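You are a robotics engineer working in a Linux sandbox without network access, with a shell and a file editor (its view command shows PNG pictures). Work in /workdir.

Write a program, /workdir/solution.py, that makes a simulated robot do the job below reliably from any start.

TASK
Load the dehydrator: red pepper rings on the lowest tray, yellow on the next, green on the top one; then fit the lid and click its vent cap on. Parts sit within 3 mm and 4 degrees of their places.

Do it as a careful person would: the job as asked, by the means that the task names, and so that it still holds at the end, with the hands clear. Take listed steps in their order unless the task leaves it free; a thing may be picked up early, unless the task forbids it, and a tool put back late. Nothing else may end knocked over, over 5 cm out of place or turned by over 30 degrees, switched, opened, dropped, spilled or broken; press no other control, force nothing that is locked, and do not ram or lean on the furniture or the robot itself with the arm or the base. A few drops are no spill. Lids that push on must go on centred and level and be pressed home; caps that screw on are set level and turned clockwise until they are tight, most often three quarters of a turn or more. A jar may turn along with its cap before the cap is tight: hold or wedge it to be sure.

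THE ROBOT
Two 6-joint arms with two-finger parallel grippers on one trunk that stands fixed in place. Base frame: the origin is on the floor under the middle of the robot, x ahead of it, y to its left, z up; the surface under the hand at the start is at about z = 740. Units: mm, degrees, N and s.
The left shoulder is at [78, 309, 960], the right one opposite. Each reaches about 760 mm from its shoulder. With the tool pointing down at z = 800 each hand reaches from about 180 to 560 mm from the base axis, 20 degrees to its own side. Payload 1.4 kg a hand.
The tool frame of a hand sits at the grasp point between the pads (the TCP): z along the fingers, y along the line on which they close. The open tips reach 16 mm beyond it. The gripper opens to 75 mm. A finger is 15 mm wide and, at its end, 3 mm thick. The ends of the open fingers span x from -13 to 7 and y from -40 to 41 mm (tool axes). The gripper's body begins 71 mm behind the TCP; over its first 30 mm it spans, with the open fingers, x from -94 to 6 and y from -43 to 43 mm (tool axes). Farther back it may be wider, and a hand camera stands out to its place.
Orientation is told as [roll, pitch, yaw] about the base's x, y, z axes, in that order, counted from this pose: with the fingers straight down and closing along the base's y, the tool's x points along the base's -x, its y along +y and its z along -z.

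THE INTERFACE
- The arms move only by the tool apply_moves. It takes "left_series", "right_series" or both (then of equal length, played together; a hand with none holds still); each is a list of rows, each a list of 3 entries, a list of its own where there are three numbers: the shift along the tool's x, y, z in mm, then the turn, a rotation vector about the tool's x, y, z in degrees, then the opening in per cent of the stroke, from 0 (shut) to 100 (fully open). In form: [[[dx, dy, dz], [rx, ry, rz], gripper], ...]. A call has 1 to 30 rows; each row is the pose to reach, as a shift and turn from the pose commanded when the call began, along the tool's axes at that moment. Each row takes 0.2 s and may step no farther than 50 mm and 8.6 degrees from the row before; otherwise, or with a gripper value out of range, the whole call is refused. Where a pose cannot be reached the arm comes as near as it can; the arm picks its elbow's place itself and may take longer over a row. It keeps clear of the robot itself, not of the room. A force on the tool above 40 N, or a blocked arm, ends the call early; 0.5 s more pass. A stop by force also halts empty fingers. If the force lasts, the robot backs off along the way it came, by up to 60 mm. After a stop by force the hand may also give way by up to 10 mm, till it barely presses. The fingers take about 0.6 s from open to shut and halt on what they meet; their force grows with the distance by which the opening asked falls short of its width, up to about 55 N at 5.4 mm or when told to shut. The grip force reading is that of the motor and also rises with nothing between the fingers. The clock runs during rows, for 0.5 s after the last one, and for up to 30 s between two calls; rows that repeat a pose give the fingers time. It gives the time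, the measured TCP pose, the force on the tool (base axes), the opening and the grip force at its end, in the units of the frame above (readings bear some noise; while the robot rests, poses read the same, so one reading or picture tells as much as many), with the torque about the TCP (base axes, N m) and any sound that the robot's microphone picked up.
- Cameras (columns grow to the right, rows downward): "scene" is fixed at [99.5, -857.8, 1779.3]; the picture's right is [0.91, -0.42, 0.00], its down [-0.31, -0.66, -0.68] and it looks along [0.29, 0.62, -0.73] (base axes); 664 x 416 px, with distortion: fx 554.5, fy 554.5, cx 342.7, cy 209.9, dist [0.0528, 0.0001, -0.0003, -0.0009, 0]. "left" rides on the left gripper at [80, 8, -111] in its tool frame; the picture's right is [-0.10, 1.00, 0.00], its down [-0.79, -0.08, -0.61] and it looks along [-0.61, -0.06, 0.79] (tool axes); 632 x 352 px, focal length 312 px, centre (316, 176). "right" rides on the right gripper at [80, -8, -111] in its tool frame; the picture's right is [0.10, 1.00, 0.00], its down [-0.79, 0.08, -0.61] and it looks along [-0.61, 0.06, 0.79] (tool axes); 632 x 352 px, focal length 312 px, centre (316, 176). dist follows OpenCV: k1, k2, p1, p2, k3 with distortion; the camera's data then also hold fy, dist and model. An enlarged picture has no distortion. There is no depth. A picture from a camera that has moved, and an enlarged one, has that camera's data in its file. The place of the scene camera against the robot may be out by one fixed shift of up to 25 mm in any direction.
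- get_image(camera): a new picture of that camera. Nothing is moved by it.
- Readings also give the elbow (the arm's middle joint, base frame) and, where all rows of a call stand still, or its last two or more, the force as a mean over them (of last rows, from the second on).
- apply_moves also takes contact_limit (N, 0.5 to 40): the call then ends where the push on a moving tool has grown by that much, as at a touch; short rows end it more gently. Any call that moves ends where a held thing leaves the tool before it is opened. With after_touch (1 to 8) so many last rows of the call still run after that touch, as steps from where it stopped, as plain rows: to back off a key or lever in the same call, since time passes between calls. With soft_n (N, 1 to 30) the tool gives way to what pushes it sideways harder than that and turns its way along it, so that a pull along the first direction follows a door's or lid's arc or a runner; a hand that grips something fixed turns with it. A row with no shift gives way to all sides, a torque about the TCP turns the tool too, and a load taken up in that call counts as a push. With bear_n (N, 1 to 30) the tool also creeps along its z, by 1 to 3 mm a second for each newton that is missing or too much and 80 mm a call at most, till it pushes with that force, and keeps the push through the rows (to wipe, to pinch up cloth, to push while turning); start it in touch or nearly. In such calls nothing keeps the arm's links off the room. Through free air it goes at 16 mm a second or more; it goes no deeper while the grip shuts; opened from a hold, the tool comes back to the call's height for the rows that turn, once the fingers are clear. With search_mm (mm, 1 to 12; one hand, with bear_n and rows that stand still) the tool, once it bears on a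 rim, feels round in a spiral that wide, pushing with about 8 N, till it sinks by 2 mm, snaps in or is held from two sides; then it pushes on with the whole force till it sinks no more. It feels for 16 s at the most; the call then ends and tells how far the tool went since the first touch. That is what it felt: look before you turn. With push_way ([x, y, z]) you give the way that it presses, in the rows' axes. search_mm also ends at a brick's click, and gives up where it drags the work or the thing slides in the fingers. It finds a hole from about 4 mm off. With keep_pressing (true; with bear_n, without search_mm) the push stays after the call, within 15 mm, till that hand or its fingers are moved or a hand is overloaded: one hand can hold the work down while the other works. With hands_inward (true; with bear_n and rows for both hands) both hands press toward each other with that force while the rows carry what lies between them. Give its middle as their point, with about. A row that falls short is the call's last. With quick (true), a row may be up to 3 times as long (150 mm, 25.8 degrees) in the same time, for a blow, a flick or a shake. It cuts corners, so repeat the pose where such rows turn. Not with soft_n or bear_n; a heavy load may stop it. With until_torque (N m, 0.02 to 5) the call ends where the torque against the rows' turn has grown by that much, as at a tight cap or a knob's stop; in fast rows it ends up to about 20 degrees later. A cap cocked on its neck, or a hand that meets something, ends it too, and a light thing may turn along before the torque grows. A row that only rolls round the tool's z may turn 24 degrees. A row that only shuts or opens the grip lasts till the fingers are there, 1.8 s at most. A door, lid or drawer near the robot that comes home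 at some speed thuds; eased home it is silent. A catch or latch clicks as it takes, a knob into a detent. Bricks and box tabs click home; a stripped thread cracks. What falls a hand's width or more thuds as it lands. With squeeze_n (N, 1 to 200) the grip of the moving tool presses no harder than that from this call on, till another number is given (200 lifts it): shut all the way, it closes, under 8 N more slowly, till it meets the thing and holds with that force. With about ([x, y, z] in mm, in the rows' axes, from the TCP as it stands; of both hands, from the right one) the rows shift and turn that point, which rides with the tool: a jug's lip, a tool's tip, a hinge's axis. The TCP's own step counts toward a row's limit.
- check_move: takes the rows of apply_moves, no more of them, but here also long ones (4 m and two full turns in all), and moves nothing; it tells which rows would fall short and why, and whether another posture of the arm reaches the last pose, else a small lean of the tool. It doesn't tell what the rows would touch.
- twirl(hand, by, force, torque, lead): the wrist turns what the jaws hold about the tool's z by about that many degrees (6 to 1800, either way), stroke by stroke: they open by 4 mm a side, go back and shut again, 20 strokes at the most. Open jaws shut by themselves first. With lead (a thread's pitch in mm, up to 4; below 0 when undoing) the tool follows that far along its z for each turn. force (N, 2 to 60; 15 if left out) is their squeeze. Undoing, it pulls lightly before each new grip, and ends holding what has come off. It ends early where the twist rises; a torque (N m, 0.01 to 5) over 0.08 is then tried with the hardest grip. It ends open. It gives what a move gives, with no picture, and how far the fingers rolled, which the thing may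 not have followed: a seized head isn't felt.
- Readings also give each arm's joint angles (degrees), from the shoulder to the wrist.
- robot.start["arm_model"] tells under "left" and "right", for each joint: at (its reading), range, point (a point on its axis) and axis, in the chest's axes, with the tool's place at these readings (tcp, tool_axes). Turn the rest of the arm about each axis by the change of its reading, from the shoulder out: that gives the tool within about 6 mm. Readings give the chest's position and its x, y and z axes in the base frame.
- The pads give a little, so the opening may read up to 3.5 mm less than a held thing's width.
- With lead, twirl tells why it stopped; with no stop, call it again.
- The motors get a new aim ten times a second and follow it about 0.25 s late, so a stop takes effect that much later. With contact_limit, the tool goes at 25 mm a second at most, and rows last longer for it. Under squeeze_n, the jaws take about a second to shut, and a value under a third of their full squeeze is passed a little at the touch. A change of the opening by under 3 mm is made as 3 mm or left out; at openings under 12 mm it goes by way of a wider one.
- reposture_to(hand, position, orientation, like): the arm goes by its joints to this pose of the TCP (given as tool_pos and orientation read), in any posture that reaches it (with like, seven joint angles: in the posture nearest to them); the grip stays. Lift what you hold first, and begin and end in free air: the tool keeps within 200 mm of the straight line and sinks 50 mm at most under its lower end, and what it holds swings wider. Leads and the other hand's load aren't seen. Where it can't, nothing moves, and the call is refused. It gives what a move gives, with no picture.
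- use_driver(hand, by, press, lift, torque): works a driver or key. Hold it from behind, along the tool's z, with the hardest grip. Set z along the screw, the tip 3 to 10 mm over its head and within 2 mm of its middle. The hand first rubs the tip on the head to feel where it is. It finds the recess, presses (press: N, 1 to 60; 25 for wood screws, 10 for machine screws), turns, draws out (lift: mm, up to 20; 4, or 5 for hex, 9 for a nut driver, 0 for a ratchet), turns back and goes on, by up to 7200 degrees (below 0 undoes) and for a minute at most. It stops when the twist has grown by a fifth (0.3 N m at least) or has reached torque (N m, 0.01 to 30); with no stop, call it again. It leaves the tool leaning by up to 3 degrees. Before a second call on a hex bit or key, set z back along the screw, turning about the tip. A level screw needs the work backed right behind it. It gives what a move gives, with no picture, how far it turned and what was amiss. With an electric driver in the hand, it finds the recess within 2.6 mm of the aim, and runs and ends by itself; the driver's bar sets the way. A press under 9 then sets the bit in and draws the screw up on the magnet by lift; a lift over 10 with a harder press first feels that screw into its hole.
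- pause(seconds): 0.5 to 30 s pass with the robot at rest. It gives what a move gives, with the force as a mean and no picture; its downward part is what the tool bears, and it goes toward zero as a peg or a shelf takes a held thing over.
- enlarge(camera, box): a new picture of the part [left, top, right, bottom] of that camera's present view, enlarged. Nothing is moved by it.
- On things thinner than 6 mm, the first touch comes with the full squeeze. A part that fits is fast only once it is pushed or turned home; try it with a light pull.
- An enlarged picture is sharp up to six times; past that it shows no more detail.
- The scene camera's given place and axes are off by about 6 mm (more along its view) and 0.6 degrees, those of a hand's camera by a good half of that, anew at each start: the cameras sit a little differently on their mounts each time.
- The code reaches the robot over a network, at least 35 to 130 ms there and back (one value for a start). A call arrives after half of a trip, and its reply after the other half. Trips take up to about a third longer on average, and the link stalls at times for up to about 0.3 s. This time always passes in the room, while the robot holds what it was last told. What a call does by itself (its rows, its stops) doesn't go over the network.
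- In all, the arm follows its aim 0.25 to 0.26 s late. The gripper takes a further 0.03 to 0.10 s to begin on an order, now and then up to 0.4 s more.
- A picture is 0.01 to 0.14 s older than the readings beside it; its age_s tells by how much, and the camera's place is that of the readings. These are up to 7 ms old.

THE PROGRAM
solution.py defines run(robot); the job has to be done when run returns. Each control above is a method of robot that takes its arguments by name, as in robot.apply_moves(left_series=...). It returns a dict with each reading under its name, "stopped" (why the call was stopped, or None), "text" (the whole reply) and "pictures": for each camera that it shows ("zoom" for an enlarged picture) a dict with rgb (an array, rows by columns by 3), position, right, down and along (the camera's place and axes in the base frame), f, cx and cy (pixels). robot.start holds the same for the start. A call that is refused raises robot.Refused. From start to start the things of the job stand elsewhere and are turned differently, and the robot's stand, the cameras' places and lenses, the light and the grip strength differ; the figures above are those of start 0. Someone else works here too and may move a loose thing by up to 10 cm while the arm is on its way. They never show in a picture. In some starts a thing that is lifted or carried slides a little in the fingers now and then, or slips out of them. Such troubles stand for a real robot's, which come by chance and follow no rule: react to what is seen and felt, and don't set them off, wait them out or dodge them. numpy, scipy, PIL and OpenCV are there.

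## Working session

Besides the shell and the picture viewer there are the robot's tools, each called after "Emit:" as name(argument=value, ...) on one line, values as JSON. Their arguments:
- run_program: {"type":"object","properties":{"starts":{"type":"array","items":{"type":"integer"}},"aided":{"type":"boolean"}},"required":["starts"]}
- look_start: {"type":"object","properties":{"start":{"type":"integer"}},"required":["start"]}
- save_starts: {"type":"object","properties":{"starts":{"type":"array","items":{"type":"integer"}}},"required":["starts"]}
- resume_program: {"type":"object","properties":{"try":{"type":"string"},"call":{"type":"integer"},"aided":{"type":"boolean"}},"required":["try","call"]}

Start 0 reads:
time_s: 0.0
left_tool_pos: [276.7, 442.8, 971.5]
left_orientation: [0.2, 1.4, 0.8]
left_wrist_force: [-0.3, 0.8, -0.2]
left_ft_torque: [0.01, -0.03, 0.0]
left_opening: 75.0
left_grip_force: 0.1
left_joint angles: [-28.4, 6.6, 0.0, 99.8, 74.7, 90.8, -27.6]
left_elbow: [104.1, 323.8, 1222.1]
right_tool_pos: [291.8, -158.1, 976.8]
right_orientation: [1.0, 0.1, 0.7]
right_wrist_force: [-0.4, 0.1, -0.4]
right_ft_torque: [0.0, 0.0, 0.03]
right_opening: 75.0
right_grip_force: 0.2
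right_joint angles: [26.8, 8.0, 0.0, 96.8, 74.9, 89.1, 26.1]
right_elbow: [111.1, -274.0, 1220.9]
chest position: [0.0, -0.1, 959.9]
chest axes: [[1.0, 0.0, 0.0], [0.0, 1.0, 0.0], [0.0, 0.0, 1.0]]
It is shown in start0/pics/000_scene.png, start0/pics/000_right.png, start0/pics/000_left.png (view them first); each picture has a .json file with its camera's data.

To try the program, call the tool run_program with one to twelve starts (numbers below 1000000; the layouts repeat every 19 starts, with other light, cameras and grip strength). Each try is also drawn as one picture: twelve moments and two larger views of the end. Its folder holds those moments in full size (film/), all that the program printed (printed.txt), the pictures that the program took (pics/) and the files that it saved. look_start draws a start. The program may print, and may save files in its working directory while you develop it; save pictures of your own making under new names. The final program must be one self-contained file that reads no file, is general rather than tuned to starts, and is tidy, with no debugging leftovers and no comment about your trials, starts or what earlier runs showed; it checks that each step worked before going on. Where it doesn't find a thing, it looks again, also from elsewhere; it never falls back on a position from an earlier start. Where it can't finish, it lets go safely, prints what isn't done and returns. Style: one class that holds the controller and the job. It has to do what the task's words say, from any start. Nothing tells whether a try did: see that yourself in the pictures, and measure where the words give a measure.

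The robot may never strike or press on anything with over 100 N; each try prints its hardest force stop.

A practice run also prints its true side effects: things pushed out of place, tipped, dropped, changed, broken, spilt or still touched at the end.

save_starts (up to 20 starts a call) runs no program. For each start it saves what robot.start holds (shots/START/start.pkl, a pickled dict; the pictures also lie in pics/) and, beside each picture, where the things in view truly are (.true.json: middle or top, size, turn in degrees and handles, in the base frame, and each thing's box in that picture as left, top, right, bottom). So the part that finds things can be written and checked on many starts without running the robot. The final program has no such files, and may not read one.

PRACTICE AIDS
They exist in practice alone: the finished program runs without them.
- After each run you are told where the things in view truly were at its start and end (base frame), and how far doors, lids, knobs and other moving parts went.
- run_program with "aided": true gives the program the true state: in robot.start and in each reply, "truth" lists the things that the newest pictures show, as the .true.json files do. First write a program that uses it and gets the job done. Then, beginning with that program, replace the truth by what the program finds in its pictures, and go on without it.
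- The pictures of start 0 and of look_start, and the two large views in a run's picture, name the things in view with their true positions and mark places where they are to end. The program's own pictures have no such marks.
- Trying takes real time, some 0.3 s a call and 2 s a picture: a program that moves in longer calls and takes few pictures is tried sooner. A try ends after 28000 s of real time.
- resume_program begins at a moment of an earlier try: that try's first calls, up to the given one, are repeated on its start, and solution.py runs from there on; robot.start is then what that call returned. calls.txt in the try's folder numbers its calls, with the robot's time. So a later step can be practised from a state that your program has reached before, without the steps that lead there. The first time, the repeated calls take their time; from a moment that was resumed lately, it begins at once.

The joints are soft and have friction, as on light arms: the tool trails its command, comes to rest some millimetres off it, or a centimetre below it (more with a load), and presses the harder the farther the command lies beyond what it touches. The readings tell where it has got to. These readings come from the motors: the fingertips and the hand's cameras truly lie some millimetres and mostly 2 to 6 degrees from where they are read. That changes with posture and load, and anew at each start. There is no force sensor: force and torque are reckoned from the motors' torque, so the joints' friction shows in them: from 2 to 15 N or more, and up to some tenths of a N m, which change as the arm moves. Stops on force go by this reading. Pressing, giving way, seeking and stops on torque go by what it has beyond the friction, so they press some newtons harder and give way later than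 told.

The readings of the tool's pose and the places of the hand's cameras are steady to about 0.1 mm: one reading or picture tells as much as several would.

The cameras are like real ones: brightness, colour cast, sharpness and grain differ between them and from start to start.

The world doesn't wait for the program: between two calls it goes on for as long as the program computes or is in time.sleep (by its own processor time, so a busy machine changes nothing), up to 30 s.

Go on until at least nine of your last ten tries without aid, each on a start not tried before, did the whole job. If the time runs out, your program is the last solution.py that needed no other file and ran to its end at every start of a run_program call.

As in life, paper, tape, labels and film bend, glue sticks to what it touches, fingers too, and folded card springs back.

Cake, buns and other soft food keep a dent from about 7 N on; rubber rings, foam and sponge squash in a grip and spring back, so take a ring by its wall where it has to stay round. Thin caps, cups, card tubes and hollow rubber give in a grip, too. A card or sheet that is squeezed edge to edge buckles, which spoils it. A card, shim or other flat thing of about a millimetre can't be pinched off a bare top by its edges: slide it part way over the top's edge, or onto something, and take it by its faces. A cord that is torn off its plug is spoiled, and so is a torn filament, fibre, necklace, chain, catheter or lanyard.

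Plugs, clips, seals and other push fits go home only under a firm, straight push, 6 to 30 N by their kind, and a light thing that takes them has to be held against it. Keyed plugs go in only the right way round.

```bash
cd /workdir; ls -laR . | head -50; cat start0/pics/*.json; nproc; free -g; python3 -c "import cv2, scipy, numpy; print(cv2.__version__, scipy.__version__, numpy.__version__)"
```

```text
.:
total 16
drwxr-xr-x  4 agent agent 4096 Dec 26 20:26 .
drwxr-xr-x 22 root  root  4096 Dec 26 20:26 ..
drwxr-xr-x  2 agent agent 4096 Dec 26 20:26 pics
drwxr-xr-x  3 agent agent 4096 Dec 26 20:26 start0

./pics:
total 8
drwxr-xr-x 2 agent agent 4096 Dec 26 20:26 .
drwxr-xr-x 4 agent agent 4096 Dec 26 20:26 ..

./start0:
total 12
drwxr-xr-x 3 agent agent 4096 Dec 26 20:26 .
drwxr-xr-x 4 agent agent 4096 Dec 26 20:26 ..
drwxr-xr-x 2 agent agent 4096 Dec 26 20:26 pics

./start0/pics:
total 1080
drwxr-xr-x 2 agent agent   4096 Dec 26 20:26 .
drwxr-xr-x 3 agent agent   4096 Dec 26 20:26 ..
-rw-r--r-- 1 agent agent    195 Jan  1  1970 000_left.json
-rw-r--r-- 1 agent agent 376773 Jan  1  1970 000_left.png
-rw-r--r-- 1 agent agent    196 Jan  1  1970 000_right.json
-rw-r--r-- 1 agent agent 311390 Jan  1  1970 000_right.png
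-rw-r--r-- 1 agent agent    272 Jan  1  1970 000_scene.json
-rw-r--r-- 1 agent agent 389666 Jan  1  1970 000_scene.png
{"position": [198.3, 447.6, 1083.3], "right": [0.0828, 0.9965, 0.002], "down": [0.8029, -0.068, 0.5922], "along": [0.5903, -0.0475, -0.8058], "f": 311.7, "cx": 316.0, "cy": 176.0, "age_s": 0.029}{"position": [212.3, -169.3, 1086.8], "right": [-0.1113, 0.9936, 0.0181], "down": [0.7877, 0.0771, 0.6113], "along": [0.606, 0.0823, -0.7911], "f": 311.7, "cx": 316.0, "cy": 176.0, "age_s": 0.023}{"position": [99.5, -857.8, 1779.3], "right": [0.9056, -0.4241, 0.0], "down": [-0.3105, -0.6629, -0.6813], "along": [0.289, 0.617, -0.732], "f": 554.5, "cx": 342.7, "cy": 209.9, "fy": 554.5, "dist": [0.0528, 0.0001, -0.0003, -0.0009, 0], "model": "radial", "age_s": 0.043}2
               total        used        free      shared  buff/cache   available
Mem:               3           0           3           0           0           3
Swap:              0           0           0
4.12.0 1.16.1 2.3.5
```

View /workdir/start0/pics/000_scene.png

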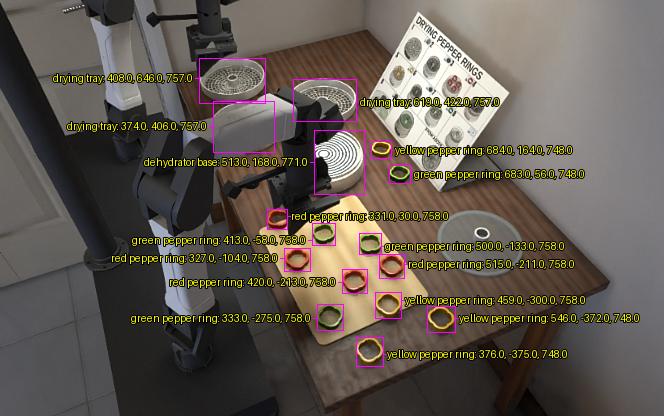

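View /workdir/start0/pics/000_right.png

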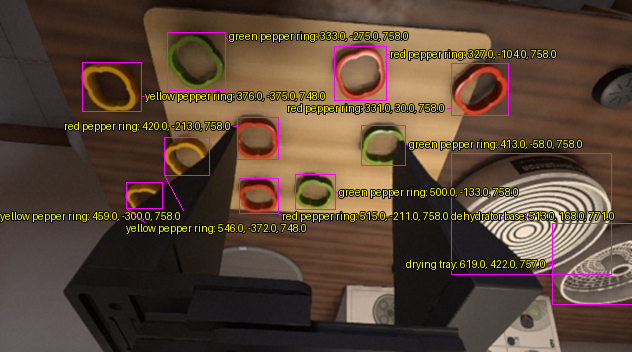

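View /workdir/start0/pics/000_left.png

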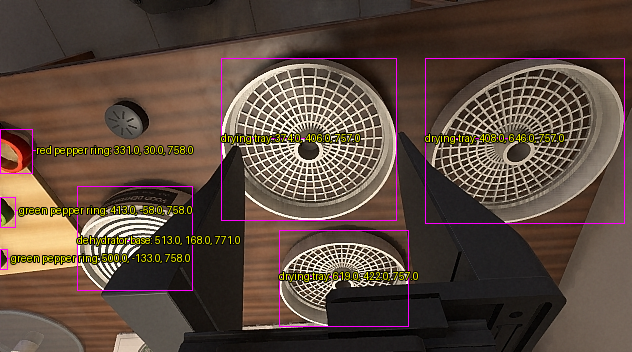

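Emit:
save_starts(starts=[0,1,2,3,4,5,6,7,8,9,10,11,12,13,14,15,16,17,18])

```text
shots/0: start.pkl, pics/000_scene.true.json, pics/000_right.true.json, pics/000_left.true.json
shots/1: start.pkl, pics/000_scene.true.json, pics/000_right.true.json, pics/000_left.true.json
shots/2: start.pkl, pics/000_scene.true.json, pics/000_right.true.json, pics/000_left.true.json
shots/3: start.pkl, pics/000_scene.true.json, pics/000_right.true.json, pics/000_left.true.json
shots/4: start.pkl, pics/000_scene.true.json, pics/000_right.true.json, pics/000_left.true.json
shots/5: start.pkl, pics/000_scene.true.json, pics/000_right.true.json, pics/000_left.true.json
shots/6: start.pkl, pics/000_scene.true.json, pics/000_right.true.json, pics/000_left.true.json
shots/7: start.pkl, pics/000_scene.true.json, pics/000_right.true.json, pics/000_left.true.json
shots/8: start.pkl, pics/000_scene.true.json, pics/000_right.true.json, pics/000_left.true.json
shots/9: start.pkl, pics/000_scene.true.json, pics/000_right.true.json, pics/000_left.true.json
shots/10: start.pkl, pics/000_scene.true.json, pics/000_right.true.json, pics/000_left.true.json
shots/11: start.pkl, pics/000_scene.true.json, pics/000_right.true.json, pics/000_left.true.json
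shots/12: start.pkl, pics/000_scene.true.json, pics/000_right.true.json, pics/000_left.true.json
shots/13: start.pkl, pics/000_scene.true.json, pics/000_right.true.json, pics/000_left.true.json
shots/14: start.pkl, pics/000_scene.true.json, pics/000_right.true.json, pics/000_left.true.json
shots/15: start.pkl, pics/000_scene.true.json, pics/000_right.true.json, pics/000_left.true.json
shots/16: start.pkl, pics/000_scene.true.json, pics/000_right.true.json, pics/000_left.true.json
shots/17: start.pkl, pics/000_scene.true.json, pics/000_right.true.json, pics/000_left.true.json
shots/18: start.pkl, pics/000_scene.true.json, pics/000_right.true.json, pics/000_left.true.json
```

```bash
cd /workdir; ls -R shots/0; cat shots/0/pics/000_scene.true.json; echo; cat shots/0/pics/000_left.true.json; python3 -c "
import pickle
d=pickle.load(open('shots/0/start.pkl','rb'))
for k,v in d.items():
    if k=='pictures':
        for c,p in v.items(): print(c,{a:(b.shape if hasattr(b,'shape') else b) for a,b in p.items()})
    else: print(k,repr(v))
"
```

```text
shots/0:
pics
start.pkl

shots/0/pics:
000_left.json
000_left.png
000_left.true.json
000_right.json
000_right.png
000_right.true.json
000_scene.json
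000_scene.png
000_scene.true.json
{"time_s": 0.0, "things": [{"name": "dehydrator base", "centre": [513.0, 168.0, 771.0], "size": [212.0, 212.0, 62.0], "yaw": -90.0, "tilt": 0, "foot_top_z": [740.0, 802.0], "box": [314, 130, 364, 194]}, {"name": "drying tray", "centre": [374.0, 406.0, 757.0], "size": [200.0, 200.0, 34.0], "yaw": -4.0, "tilt": 0, "foot_top_z": [740.0, 774.0], "handles": [[374.0, 406.0, 756.0]], "box": [213, 101, 274, 152]}, {"name": "red pepper ring", "centre": [420.0, -213.0, 758.0], "size": [51.0, 52.0, 16.0], "yaw": 95.0, "tilt": 0, "foot_top_z": [750.0, 766.0], "box": [342, 269, 367, 293]}, {"name": "red pepper ring", "centre": [327.0, -104.0, 758.0], "size": [51.0, 52.0, 16.0], "yaw": 25.0, "tilt": 0, "foot_top_z": [750.0, 766.0], "box": [284, 248, 310, 271]}, {"name": "red pepper ring", "centre": [515.0, -211.0, 758.0], "size": [51.0, 52.0, 16.0], "yaw": -164.0, "tilt": 0, "foot_top_z": [750.0, 766.0], "box": [379, 254, 404, 278]}, {"name": "red pepper ring", "centre": [331.0, 30.0, 758.0], "size": [51.0, 52.0, 16.0], "yaw": -35.0, "tilt": 0, "foot_top_z": [750.0, 766.0], "box": [267, 209, 287, 229]}, {"name": "drying tray", "centre": [408.0, 646.0, 757.0], "size": [200.0, 200.0, 34.0], "yaw": 7.0, "tilt": 0, "foot_top_z": [740.0, 774.0], "handles": [[408.0, 646.0, 756.0]], "box": [199, 58, 265, 103]}, {"name": "yellow pepper ring", "centre": [684.0, 164.0, 748.0], "size": [51.0, 51.0, 16.0], "yaw": 42.0, "tilt": 0, "foot_top_z": [740.0, 756.0], "box": [371, 141, 391, 158]}, {"name": "yellow pepper ring", "centre": [459.0, -300.0, 758.0], "size": [51.0, 51.0, 16.0], "yaw": -155.0, "tilt": 0, "foot_top_z": [750.0, 766.0], "box": [375, 292, 401, 318]}, {"name": "yellow pepper ring", "centre": [376.0, -375.0, 748.0], "size": [51.0, 51.0, 16.0], "yaw":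 -81.0, "tilt": 0, "foot_top_z": [740.0, 756.0], "box": [356, 337, 383, 366]}, {"name": "yellow pepper ring", "centre": [546.0, -372.0, 748.0], "size": [51.0, 51.0, 16.0], "yaw": -77.0, "tilt": 0, "foot_top_z": [740.0, 756.0], "box": [427, 306, 455, 332]}, {"name": "drying tray", "centre": [619.0, 422.0, 757.0], "size": [200.0, 200.0, 34.0], "yaw": 5.0, "tilt": 0, "foot_top_z": [740.0, 774.0], "handles": [[619.0, 422.0, 756.0]], "box": [293, 79, 356, 121]}, {"name": "green pepper ring", "centre": [683.0, 56.0, 748.0], "size": [52.0, 51.0, 16.0], "yaw": -60.0, "tilt": 0, "foot_top_z": [740.0, 756.0], "box": [389, 165, 410, 183]}, {"name": "green pepper ring", "centre": [333.0, -275.0, 758.0], "size": [52.0, 51.0, 16.0], "yaw": 35.0, "tilt": 0, "foot_top_z": [750.0, 766.0], "box": [317, 304, 343, 330]}, {"name": "green pepper ring", "centre": [413.0, -58.0, 758.0], "size": [52.0, 51.0, 16.0], "yaw": 1.0, "tilt": 0, "foot_top_z": [750.0, 766.0], "box": [312, 223, 335, 245]}, {"name": "green pepper ring", "centre": [500.0, -133.0, 758.0], "size": [52.0, 51.0, 16.0], "yaw": 165.0, "tilt": 0, "foot_top_z": [750.0, 766.0], "box": [359, 233, 381, 254]}]}
{"time_s": 0.0, "things": [{"name": "dehydrator base", "centre": [513.0, 168.0, 771.0], "size": [212.0, 212.0, 62.0], "yaw": -90.0, "tilt": 0, "foot_top_z": [740.0, 802.0], "box": [77, 186, 192, 290]}, {"name": "drying tray", "centre": [374.0, 406.0, 757.0], "size": [200.0, 200.0, 34.0], "yaw": -4.0, "tilt": 0, "foot_top_z": [740.0, 774.0], "handles": [[374.0, 406.0, 756.0]], "box": [221, 58, 396, 220]}, {"name": "red pepper ring", "centre": [420.0, -213.0, 758.0], "size": [51.0, 52.0, 16.0], "yaw": 95.0, "tilt": 0, "foot_top_z": [750.0, 766.0]}, {"name": "red pepper ring", "centre": [327.0, -104.0, 758.0], "size": [51.0, 52.0,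 16.0], "yaw": 25.0, "tilt": 0, "foot_top_z": [750.0, 766.0]}, {"name": "red pepper ring", "centre": [515.0, -211.0, 758.0], "size": [51.0, 52.0, 16.0], "yaw": -164.0, "tilt": 0, "foot_top_z": [750.0, 766.0]}, {"name": "red pepper ring", "centre": [331.0, 30.0, 758.0], "size": [51.0, 52.0, 16.0], "yaw": -35.0, "tilt": 0, "foot_top_z": [750.0, 766.0], "box": [0, 129, 32, 173]}, {"name": "drying tray", "centre": [408.0, 646.0, 757.0], "size": [200.0, 200.0, 34.0], "yaw": 7.0, "tilt": 0, "foot_top_z": [740.0, 774.0], "handles": [[408.0, 646.0, 756.0]], "box": [425, 58, 624, 223]}, {"name": "yellow pepper ring", "centre": [684.0, 164.0, 748.0], "size": [51.0, 51.0, 16.0], "yaw": 42.0, "tilt": 0, "foot_top_z": [740.0, 756.0]}, {"name": "yellow pepper ring", "centre": [459.0, -300.0, 758.0], "size": [51.0, 51.0, 16.0], "yaw": -155.0, "tilt": 0, "foot_top_z": [750.0, 766.0]}, {"name": "yellow pepper ring", "centre": [376.0, -375.0, 748.0], "size": [51.0, 51.0, 16.0], "yaw": -81.0, "tilt": 0, "foot_top_z": [740.0, 756.0]}, {"name": "yellow pepper ring", "centre": [546.0, -372.0, 748.0], "size": [51.0, 51.0, 16.0], "yaw": -77.0, "tilt": 0, "foot_top_z": [740.0, 756.0]}, {"name": "drying tray", "centre": [619.0, 422.0, 757.0], "size": [200.0, 200.0, 34.0], "yaw": 5.0, "tilt": 0, "foot_top_z": [740.0, 774.0], "handles": [[619.0, 422.0, 756.0]], "box": [279, 230, 408, 326]}, {"name": "green pepper ring", "centre": [683.0, 56.0, 748.0], "size": [52.0, 51.0, 16.0], "yaw": -60.0, "tilt": 0, "foot_top_z": [740.0, 756.0]}, {"name": "green pepper ring", "centre": [333.0, -275.0, 758.0], "size": [52.0, 51.0, 16.0], "yaw": 35.0, "tilt": 0, "foot_top_z": [750.0, 766.0]}, {"name": "green pepper ring", "centre": [413.0, -58.0, 758.0], "size": [52.0, 51.0, 16.0], "yaw": 1.0, "tilt": 0, "foot_top_z":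 [750.0, 766.0], "box": [0, 197, 15, 227]}, {"name": "green pepper ring", "centre": [500.0, -133.0, 758.0], "size": [52.0, 51.0, 16.0], "yaw": 165.0, "tilt": 0, "foot_top_z": [750.0, 766.0], "box": [0, 249, 7, 269]}]}stopped None
text 'time_s: 0.0\nleft_tool_pos: [276.7, 442.8, 971.5]\nleft_orientation: [0.2, 1.4, 0.8]\nleft_wrist_force: [-0.3, 0.8, -0.2]\nleft_ft_torque: [0.01, -0.03, 0.0]\nleft_opening: 75.0\nleft_grip_force: 0.1\nleft_joint angles: [-28.4, 6.6, 0.0, 99.8, 74.7, 90.8, -27.6]\nleft_elbow: [104.1, 323.8, 1222.1]\nright_tool_pos: [291.8, -158.1, 976.8]\nright_orientation: [1.0, 0.1, 0.7]\nright_wrist_force: [-0.4, 0.1, -0.4]\nright_ft_torque: [0.0, 0.0, 0.03]\nright_opening: 75.0\nright_grip_force: 0.2\nright_joint angles: [26.8, 8.0, 0.0, 96.8, 74.9, 89.1, 26.1]\nright_elbow: [111.1, -274.0, 1220.9]\nchest position: [0.0, -0.1, 959.9]\nchest axes: [[1.0, 0.0, 0.0], [0.0, 1.0, 0.0], [0.0, 0.0, 1.0]]'
time_s 0.0
left_tool_pos [276.7, 442.8, 971.5]
left_orientation [0.2, 1.4, 0.8]
left_wrist_force [-0.3, 0.8, -0.2]
left_ft_torque [0.01, -0.03, 0.0]
left_opening 75.0
left_grip_force 0.1
left_joint angles [-28.4, 6.6, 0.0, 99.8, 74.7, 90.8, -27.6]
left_elbow [104.1, 323.8, 1222.1]
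right_tool_pos [291.8, -158.1, 976.8]
right_orientation [1.0, 0.1, 0.7]
right_wrist_force [-0.4, 0.1, -0.4]
right_ft_torque [0.0, 0.0, 0.03]
right_opening 75.0
right_grip_force 0.2
right_joint angles [26.8, 8.0, 0.0, 96.8, 74.9, 89.1, 26.1]
right_elbow [111.1, -274.0, 1220.9]
chest position [0.0, -0.1, 959.9]
chest axes [[1.0, 0.0, 0.0], [0.0, 1.0, 0.0], [0.0, 0.0, 1.0]]
scene {'position': (3,), 'right': (3,), 'down': (3,), 'along': (3,), 'f': 554.5, 'cx': 342.7, 'cy': 209.9, 'fy': 554.5, 'dist': (5,), 'model': 'radial', 'age_s': 0.043, 'rgb': (416, 664, 3)}
right {'position': (3,), 'right': (3,), 'down': (3,), 'along': (3,), 'f': 311.7, 'cx': 316.0, 'cy': 176.0, 'age_s': 0.023, 'rgb': (352, 632, 3)}
left {'position': (3,), 'right': (3,), 'down': (3,), 'along': (3,), 'f': 311.7, 'cx': 316.0, 'cy': 176.0, 'age_s': 0.029, 'rgb': (352, 632, 3)}
arm_model {'left': {'at': [-28.37, 6.58, 0.0, 99.81, 74.73, 90.83, -27.62], 'range': [[-148.0, 173.0], [-88.0, 118.0], [0.0, 0.0], [2.0, 175.0], [-88.0, 88.0], [2.0, 178.0], [-118.0, 118.0]], 'point': [[60.0, 300.0, -40.9], [77.6, 309.5, 0.0], [77.6, 309.5, 0.0], [104.2, 323.8, 262.3], [325.9, 443.6, 250.7], [359.4, 461.7, 175.9], [323.8, 443.0, 141.4]], 'axis': [[0.0, 0.0, -1.0], [-0.4752, 0.8799, 0.0], [0.0, 0.0, 0.0], [-0.4752, 0.8799, 0.0], [-0.4752, 0.8799, 0.0], [0.8797, 0.4751, -0.0196], [0.0241, -0.0034, 0.9997]], 'slides': [False, False, False, False, False, False, False], 'tcp': [276.6, 442.9, 11.5], 'tool_axes': [[-0.9996, -0.0132, 0.024], [-0.0131, 0.9999, 0.0037], [-0.0241, 0.0034, -0.9997]]}, 'right': {'at': [26.83, 8.0, 0.0, 96.81, 74.86, 89.06, 26.13], 'range': [[-148.0, 173.0], [-88.0, 118.0], [0.0, 0.0], [2.0, 175.0], [-88.0, 88.0], [2.0, 178.0], [-118.0, 118.0]], 'point': [[60.0, -300.0, -40.9], [77.8, -291.0, 0.0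], [77.8, -291.0, 0.0], [110.6, -274.4, 261.4], [335.7, -160.6, 256.8], [371.3, -142.6, 183.1], [336.0, -159.8, 147.5]], 'axis': [[0.0, 0.0, 1.0], [-0.4513, 0.8924, 0.0], [0.0, 0.0, 0.0], [-0.4513, 0.8924, 0.0], [-0.4513, 0.8924, 0.0], [-0.8924, -0.4513, -0.0058], [-0.0022, 0.0173, -0.9998]], 'slides': [False, False, False, False, False, False, False], 'tcp': [291.7, -158.1, 16.6], 'tool_axes': [[-0.9999, -0.0122, 0.002], [-0.0121, 0.9998, 0.0173], [-0.0022, 0.0173, -0.9998]]}}
```

```bash
cd /workdir; mkdir -p dev; cat > dev/mont.py <<'E'
import sys
from PIL import Image, ImageDraw
def mont(files,out,cols=3,scale=1.0):
    ims=[Image.open(f).convert('RGB') for f in files]
    w=int(max(i.width for i in ims)*scale);h=int(max(i.height for i in ims)*scale)
    rows=(len(ims)+cols-1)//cols
    M=Image.new('RGB',(w*cols,h*rows))
    for k,i in enumerate(ims):
        i=i.resize((int(i.width*scale),int(i.height*scale)),Image.LANCZOS)
        ImageDraw.Draw(i).text((3,3),files[k][-32:],fill=(255,255,0))
        M.paste(i,((k%cols)*w,(k//cols)*h))
    M.save(out)
if __name__=='__main__':
    mont(sys.argv[4:],sys.argv[1],int(sys.argv[2]),float(sys.argv[3]))
E
python3 dev/mont.py dev/m1.png 3 1 shots/{0,1,2,3,4,5,6,7,8}/pics/000_scene.png
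python3 dev/mont.py dev/m2.png 3 1 shots/{9,10,11,12,13,14,15,16,17,18}/pics/000_scene.png
python3 - <<'E'
import json,pickle
for s in range(19):
    t=json.load(open(f'shots/{s}/pics/000_scene.true.json'))['things']
    d=pickle.load(open(f'shots/{s}/start.pkl','rb'))
    print('==',s,d['left_tool_pos'],d['right_tool_pos'],d['pictures']['scene']['position'])
    by={}
    for x in t: by.setdefault(x['name'],[]).append(x)
    for k,v in by.items():
        print('  ',k,v[0]['size'],[(*map(int,x['centre']),int(x['yaw'])) for x in v])
E
```

```text
== 0 [276.7, 442.8, 971.5] [291.8, -158.1, 976.8] [  99.5 -857.8 1779.3]
   dehydrator base [212.0, 212.0, 62.0] [(513, 168, 771, -90)]
   drying tray [200.0, 200.0, 34.0] [(374, 406, 757, -4), (408, 646, 757, 7), (619, 422, 757, 5)]
   red pepper ring [51.0, 52.0, 16.0] [(420, -213, 758, 95), (327, -104, 758, 25), (515, -211, 758, -164), (331, 30, 758, -35)]
   yellow pepper ring [51.0, 51.0, 16.0] [(684, 164, 748, 42), (459, -300, 758, -155), (376, -375, 748, -81), (546, -372, 748, -77)]
   green pepper ring [52.0, 51.0, 16.0] [(683, 56, 748, -60), (333, -275, 758, 35), (413, -58, 758, 1), (500, -133, 758, 165)]
== 1 [242.7, 487.1, 998.2] [307.9, -121.8, 976.7] [  24.3   25.  1456.6]
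   dehydrator base [212.0, 212.0, 62.0] [(413, 318, 771, -90)]
   drying tray [200.0, 200.0, 34.0] [(283, 585, 757, 3), (323, 835, 757, -81), (526, 580, 757, 14)]
   red pepper ring [51.0, 52.0, 16.0] [(329, -63, 758, 12), (520, -46, 748, 88), (514, -160, 748, -173), (236, 106, 758, 55)]
   yellow pepper ring [51.0, 51.0, 16.0] [(349, 149, 758, -151), (331, -148, 758, 28), (241, -65, 758, 37), (419, -193, 758, 128)]
   green pepper ring [52.0, 51.0, 16.0] [(456, 54, 758, -10), (274, -234, 748, -56), (583, 377, 748, -30), (328, 24, 758, 67)]
== 2 [279.1, 439.7, 1018.0] [295.6, -154.6, 977.3] [ -36.5  501.5 2247.8]
   dehydrator base [212.0, 212.0, 62.0] [(440, 220, 771, -87)]
   drying tray [200.0, 200.0, 34.0] [(277, 454, 757, 3), (308, 696, 757, 7), (528, 509, 757, -11)]
   red pepper ring [51.0, 52.0, 16.0] [(325, -150, 758, 10), (239, -64, 758, 23), (411, -149, 758, 73), (252, 51, 758, -102)]
   yellow pepper ring [51.0, 51.0, 16.0] [(326, 21, 758, 82), (336, -332, 748, 41), (238, -148, 758, 36), (438, -276, 758, 114)]
   green pepper ring [52.0, 51.0, 16.0] [(437, -49, 758, 106), (304, -233, 758, 151), (471, 48, 755, -178), (328, -62, 758, 65)]
== 3 [277.6, 183.9, 1013.0] [264.7, -63.4, 976.6] [ 180.3 -514.5 1600.7]
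   dehydrator base [212.0, 212.0, 62.0] [(463, 318, 771, -90)]
   drying tray [200.0, 200.0, 34.0] [(333, 542, 757, 2), (327, 813, 757, 87), (576, 608, 757, 12)]
   red pepper ring [51.0, 52.0, 16.0] [(375, -50, 758, 10), (334, 32, 758, -80), (278, -242, 748, -157), (341, 121, 758, -136)]
   yellow pepper ring [51.0, 51.0, 16.0] [(640, 239, 748, -147), (414, -199, 755, -148), (288, -48, 758, 36), (494, -150, 758, -175)]
   green pepper ring [52.0, 51.0, 16.0] [(498, 31, 758, -98), (666, -178, 748, 41), (518, 154, 755, -107), (420, 150, 758, 99)]
== 4 [297.9, 149.9, 997.3] [263.5, -66.0, 976.1] [ 144.7  351.2 1954.8]
   dehydrator base [212.0, 212.0, 62.0] [(454, 262, 771, -95)]
   drying tray [200.0, 200.0, 34.0] [(275, 519, 757, 5), (396, 772, 757, 94), (499, 500, 757, -1)]
   red pepper ring [51.0, 52.0, 16.0] [(355, -89, 758, -171), (230, -15, 758, 24), (561, 88, 748, -54), (228, 71, 758, 54)]
   yellow pepper ring [51.0, 51.0, 16.0] [(316, 71, 758, 83), (272, -189, 758, -46), (273, -94, 758, 81), (428, -129, 758, -77)]
   green pepper ring [52.0, 51.0, 16.0] [(442, -19, 758, -151), (322, -290, 748, -13), (402, 73, 758, 79), (318, -12, 758, 66)]
== 5 [296.7, 149.0, 975.9] [306.0, -129.1, 977.4] [ 186.1  338.7 1927.5]
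   dehydrator base [212.0, 212.0, 62.0] [(467, 219, 771, -93)]
   drying tray [200.0, 200.0, 34.0] [(334, 455, 757, 5), (358, 696, 757, 7), (580, 519, 757, 4)]
   red pepper ring [51.0, 52.0, 16.0] [(279, -282, 755, -66), (272, -52, 758, 20), (470, -156, 758, -73), (284, 46, 758, -119)]
   yellow pepper ring [51.0, 51.0, 16.0] [(408, 65, 758, 174), (575, -262, 748, -175), (267, -136, 758, 33), (360, -247, 758, -104)]
   green pepper ring [52.0, 51.0, 16.0] [(638, 124, 748, -126), (398, -340, 748, -98), (491, 61, 756, 110), (462, -30, 758, -166)]
== 6 [291.6, 166.6, 975.8] [253.4, -100.8, 1010.3] [ 192.    69.1 1904.4]
   dehydrator base [212.0, 212.0, 62.0] [(509, 362, 771, -89)]
   drying tray [200.0, 200.0, 34.0] [(393, 613, 757, 0), (408, 846, 757, 7), (626, 630, 757, 14)]
   red pepper ring [51.0, 52.0, 16.0] [(635, 190, 748, -65), (345, 95, 758, 23), (427, -183, 748, 82), (345, 181, 758, 53)]
   yellow pepper ring [51.0, 51.0, 16.0] [(534, 138, 758, 65), (430, -77, 758, 25), (401, 4, 758, 98), (517, -78, 758, 40)]
   green pepper ring [52.0, 51.0, 16.0] [(640, -166, 748, 50), (351, -144, 754, -12), (668, 345, 748, -29), (433, 96, 758, 64)]
== 7 [250.5, 478.7, 973.4] [253.9, -93.0, 1010.7] [ 156.8  471.2 1930.8]
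   dehydrator base [212.0, 212.0, 62.0] [(505, 263, 771, -89)]
   drying tray [200.0, 200.0, 34.0] [(289, 501, 757, 1), (305, 735, 757, 9), (520, 538, 757, 5)]
   red pepper ring [51.0, 52.0, 16.0] [(286, 164, 748, 140), (317, 258, 748, -51), (411, -99, 758, 73), (239, 72, 758, 53)]
   yellow pepper ring [51.0, 51.0, 16.0] [(326, 71, 758, 82), (252, -223, 758, 170), (238, -98, 758, 36), (443, -10, 758, -77)]
   green pepper ring [52.0, 51.0, 16.0] [(580, 98, 748, 159), (537, -260, 748, 138), (413, 90, 758, 3), (328, -12, 758, 65)]
== 8 [292.1, 161.4, 975.6] [310.1, -116.0, 977.2] [ -236.1 -1630.   2014.1]
   dehydrator base [212.0, 212.0, 62.0] [(511, 286, 771, -91)]
   drying tray [200.0, 200.0, 34.0] [(393, 513, 757, 0), (419, 739, 757, 7), (666, 665, 757, -171)]
   red pepper ring [51.0, 52.0, 16.0] [(407, -89, 758, 11), (517, -164, 758, -5), (531, -85, 758, 165), (315, 80, 758, 55)]
   yellow pepper ring [51.0, 51.0, 16.0] [(419, 83, 758, 129), (451, -288, 748, 27), (320, -90, 758, 37), (422, -170, 758, 148)]
   green pepper ring [52.0, 51.0, 16.0] [(516, 77, 758, -62), (323, -177, 758, 35), (696, 152, 748, 85), (435, -8, 758, -100)]
== 9 [258.7, 79.3, 1014.4] [324.7, -223.2, 977.2] [ 145.4  -40.6 1921.1]
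   dehydrator base [212.0, 212.0, 62.0] [(460, 206, 771, 1)]
   drying tray [200.0, 200.0, 34.0] [(271, 435, 757, 1), (376, 724, 757, -93), (503, 445, 757, 1)]
   red pepper ring [51.0, 52.0, 16.0] [(330, -145, 758, 9), (244, -58, 758, 23), (409, -335, 748, -48), (410, 21, 758, -177)]
   yellow pepper ring [51.0, 51.0, 16.0] [(332, 26, 758, 81), (289, -233, 758, -85), (242, -142, 758, 35), (429, -155, 758, 124)]
   green pepper ring [52.0, 51.0, 16.0] [(566, 43, 748, 161), (308, -331, 748, 135), (424, -65, 758, 89), (333, -57, 758, 64)]
== 10 [307.0, 123.9, 977.2] [308.4, -139.3, 981.7] [-9.8000e+00 -1.8000e+00  2.2351e+03]
   dehydrator base [212.0, 212.0, 62.0] [(441, 212, 771, -82)]
   drying tray [200.0, 200.0, 34.0] [(343, 463, 757, 0), (358, 696, 757, 7), (576, 480, 757, 14)]
   red pepper ring [51.0, 52.0, 16.0] [(602, -291, 748, -5), (289, -64, 758, 23), (410, -335, 748, -91), (289, 22, 758, 53)]
   yellow pepper ring [51.0, 51.0, 16.0] [(376, 21, 758, 82), (375, -235, 758, 26), (394, -150, 758, 151), (491, -249, 758, 117)]
   green pepper ring [52.0, 51.0, 16.0] [(461, 29, 758, 60), (475, -94, 758, -104), (628, 83, 748, -37), (398, -59, 758, 161)]
== 11 [315.0, 104.1, 977.8] [247.6, -478.0, 974.5] [ -69.1   22.4 2271.4]
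   dehydrator base [212.0, 212.0, 62.0] [(463, 218, 771, -90)]
   drying tray [200.0, 200.0, 34.0] [(339, 442, 757, 0), (385, 694, 757, 4), (576, 480, 757, 14)]
   red pepper ring [51.0, 52.0, 16.0] [(431, -51, 758, 121), (343, -55, 758, 23), (349, -135, 758, 5), (404, 35, 758, 63)]
   yellow pepper ring [51.0, 51.0, 16.0] [(646, 88, 748, 100), (458, -258, 758, 75), (312, -334, 748, -123), (638, -307, 748, -179)]
   green pepper ring [52.0, 51.0, 16.0] [(425, -152, 758, -59), (341, -226, 758, 32), (502, 56, 758, 121), (513, -148, 758, 51)]
== 12 [300.5, 141.3, 976.7] [276.6, -440.1, 971.9] [ 166.7 -423.8 1780.2]
   dehydrator base [212.0, 212.0, 62.0] [(463, 268, 771, -90)]
   drying tray [200.0, 200.0, 34.0] [(329, 498, 757, 0), (352, 735, 757, 5), (565, 499, 757, 4)]
   red pepper ring [51.0, 52.0, 16.0] [(389, -110, 758, 149), (282, -29, 758, 26), (489, -115, 758, 172), (279, 57, 758, 56)]
   yellow pepper ring [51.0, 51.0, 16.0] [(377, 102, 758, 91), (376, -196, 758, 28), (285, -113, 758, 38), (490, -227, 758, -79)]
   green pepper ring [52.0, 51.0, 16.0] [(633, 176, 748, -84), (344, -268, 753, 151), (502, 105, 755, 54), (371, -23, 758, 67)]
== 13 [257.1, 466.5, 975.0] [259.2, -85.7, 1019.2] [ 171.8 -285.5 1808.7]
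   dehydrator base [212.0, 212.0, 62.0] [(413, 268, 771, -90)]
   drying tray [200.0, 200.0, 34.0] [(303, 510, 757, 4), (308, 746, 757, 7), (623, 638, 757, -179)]
   red pepper ring [51.0, 52.0, 16.0] [(322, -78, 758, 8), (435, 17, 758, -87), (466, -81, 755, -165), (444, 98, 758, -110)]
   yellow pepper ring [51.0, 51.0, 16.0] [(586, 228, 748, 22), (374, -284, 748, -155), (255, -148, 758, 83), (498, -238, 748, 113)]
   green pepper ring [52.0, 51.0, 16.0] [(540, 69, 748, 162), (246, -265, 748, -133), (329, 93, 758, -175), (307, 15, 758, -20)]
== 14 [294.1, 156.6, 976.5] [314.8, -104.0, 976.7] [ 168.5   25.9 1880.2]
   dehydrator base [212.0, 212.0, 62.0] [(419, 291, 771, -90)]
   drying tray [200.0, 200.0, 34.0] [(293, 513, 757, 0), (308, 746, 757, 7), (547, 633, 757, 179)]
   red pepper ring [51.0, 52.0, 16.0] [(336, 0, 758, -179), (237, 24, 758, 21), (538, 120, 748, 123), (240, 111, 758, 51)]
   yellow pepper ring [51.0, 51.0, 16.0] [(316, -137, 758, -116), (456, -256, 748, -95), (233, -59, 758, 33), (400, -93, 758, 20)]
   green pepper ring [52.0, 51.0, 16.0] [(408, 17, 758, 10), (230, -210, 754, 90), (442, 119, 758, -53), (586, -238, 748, -159)]
== 15 [285.5, 172.4, 1030.2] [317.2, -101.1, 977.0] [ -233.7 -1286.3  1447.7]
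   dehydrator base [212.0, 212.0, 62.0] [(414, 324, 771, -90)]
   drying tray [200.0, 200.0, 34.0] [(285, 568, 757, -9), (317, 805, 757, -180), (579, 671, 757, 9)]
   red pepper ring [51.0, 52.0, 16.0] [(367, -232, 748, 178), (332, 45, 758, 115), (445, -55, 758, -173), (239, 122, 758, 53)]
   yellow pepper ring [51.0, 51.0, 16.0] [(410, 170, 758, -9), (390, -143, 758, -173), (326, -48, 758, -74), (521, -201, 748, -81)]
   green pepper ring [52.0, 51.0, 16.0] [(435, 32, 758, 42), (256, -240, 748, -90), (294, -129, 758, 85)]
   dehydrator lid [200.0, 200.0, 39.0] [(627, -26, 759, -10)]
== 16 [290.1, 169.5, 997.0] [263.6, -73.0, 998.7] [  70.3 -902.5 1602.6]
   dehydrator base [212.0, 212.0, 62.0] [(480, 260, 771, -89)]
   drying tray [200.0, 200.0, 34.0] [(321, 511, 757, -4), (363, 739, 757, 2), (563, 556, 757, -4)]
   red pepper ring [51.0, 52.0, 16.0] [(375, -100, 758, 10), (289, -14, 758, 23), (461, -99, 758, 73), (289, 72, 758, 53)]
   yellow pepper ring [51.0, 51.0, 16.0] [(593, 82, 748, 94), (375, -185, 758, 26), (292, -284, 748, -179), (451, -291, 748, -89)]
   green pepper ring [52.0, 51.0, 16.0] [(275, 224, 748, -12), (288, -185, 758, 33), (503, 96, 758, 167), (378, -12, 758, 65)]
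== 17 [281.3, 430.6, 974.9] [297.4, -148.4, 997.3] [ 208.6 -593.7 1552.3]
   dehydrator base [212.0, 212.0, 62.0] [(413, 218, 771, -90)]
   drying tray [200.0, 200.0, 34.0] [(288, 448, 757, -3), (266, 704, 757, 67), (536, 573, 757, -4)]
   red pepper ring [51.0, 52.0, 16.0] [(337, -114, 758, -101), (409, 59, 758, -10), (462, -323, 748, 1), (430, -153, 758, -143)]
   yellow pepper ring [51.0, 51.0, 16.0] [(578, 86, 748, 165), (325, -235, 758, 26), (238, -148, 758, 36), (324, -329, 748, 163)]
   green pepper ring [52.0, 51.0, 16.0] [(411, -64, 758, 12), (238, -235, 758, 33), (498, 61, 748, -69), (319, -21, 758, 179)]
== 18 [297.3, 146.8, 977.0] [251.4, -99.2, 1021.9] [ 185.8  298.6 1964.3]
   dehydrator base [212.0, 212.0, 62.0] [(440, 274, 771, -91)]
   drying tray [200.0, 200.0, 34.0] [(334, 538, 757, 1), (453, 787, 757, -80), (571, 517, 757, 11)]
   red pepper ring [51.0, 52.0, 16.0] [(375, -76, 758, 12), (285, 6, 758, 25), (500, -35, 758, 142), (281, 92, 758, 56)]
   yellow pepper ring [51.0, 51.0, 16.0] [(368, 95, 758, 84), (511, -217, 754, 26), (287, -78, 758, 38), (429, -261, 748, 3)]
   green pepper ring [52.0, 51.0, 16.0] [(585, 105, 748, -179), (315, -266, 748, -4), (509, 50, 757, -137), (373, 11, 758, 67)]
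```

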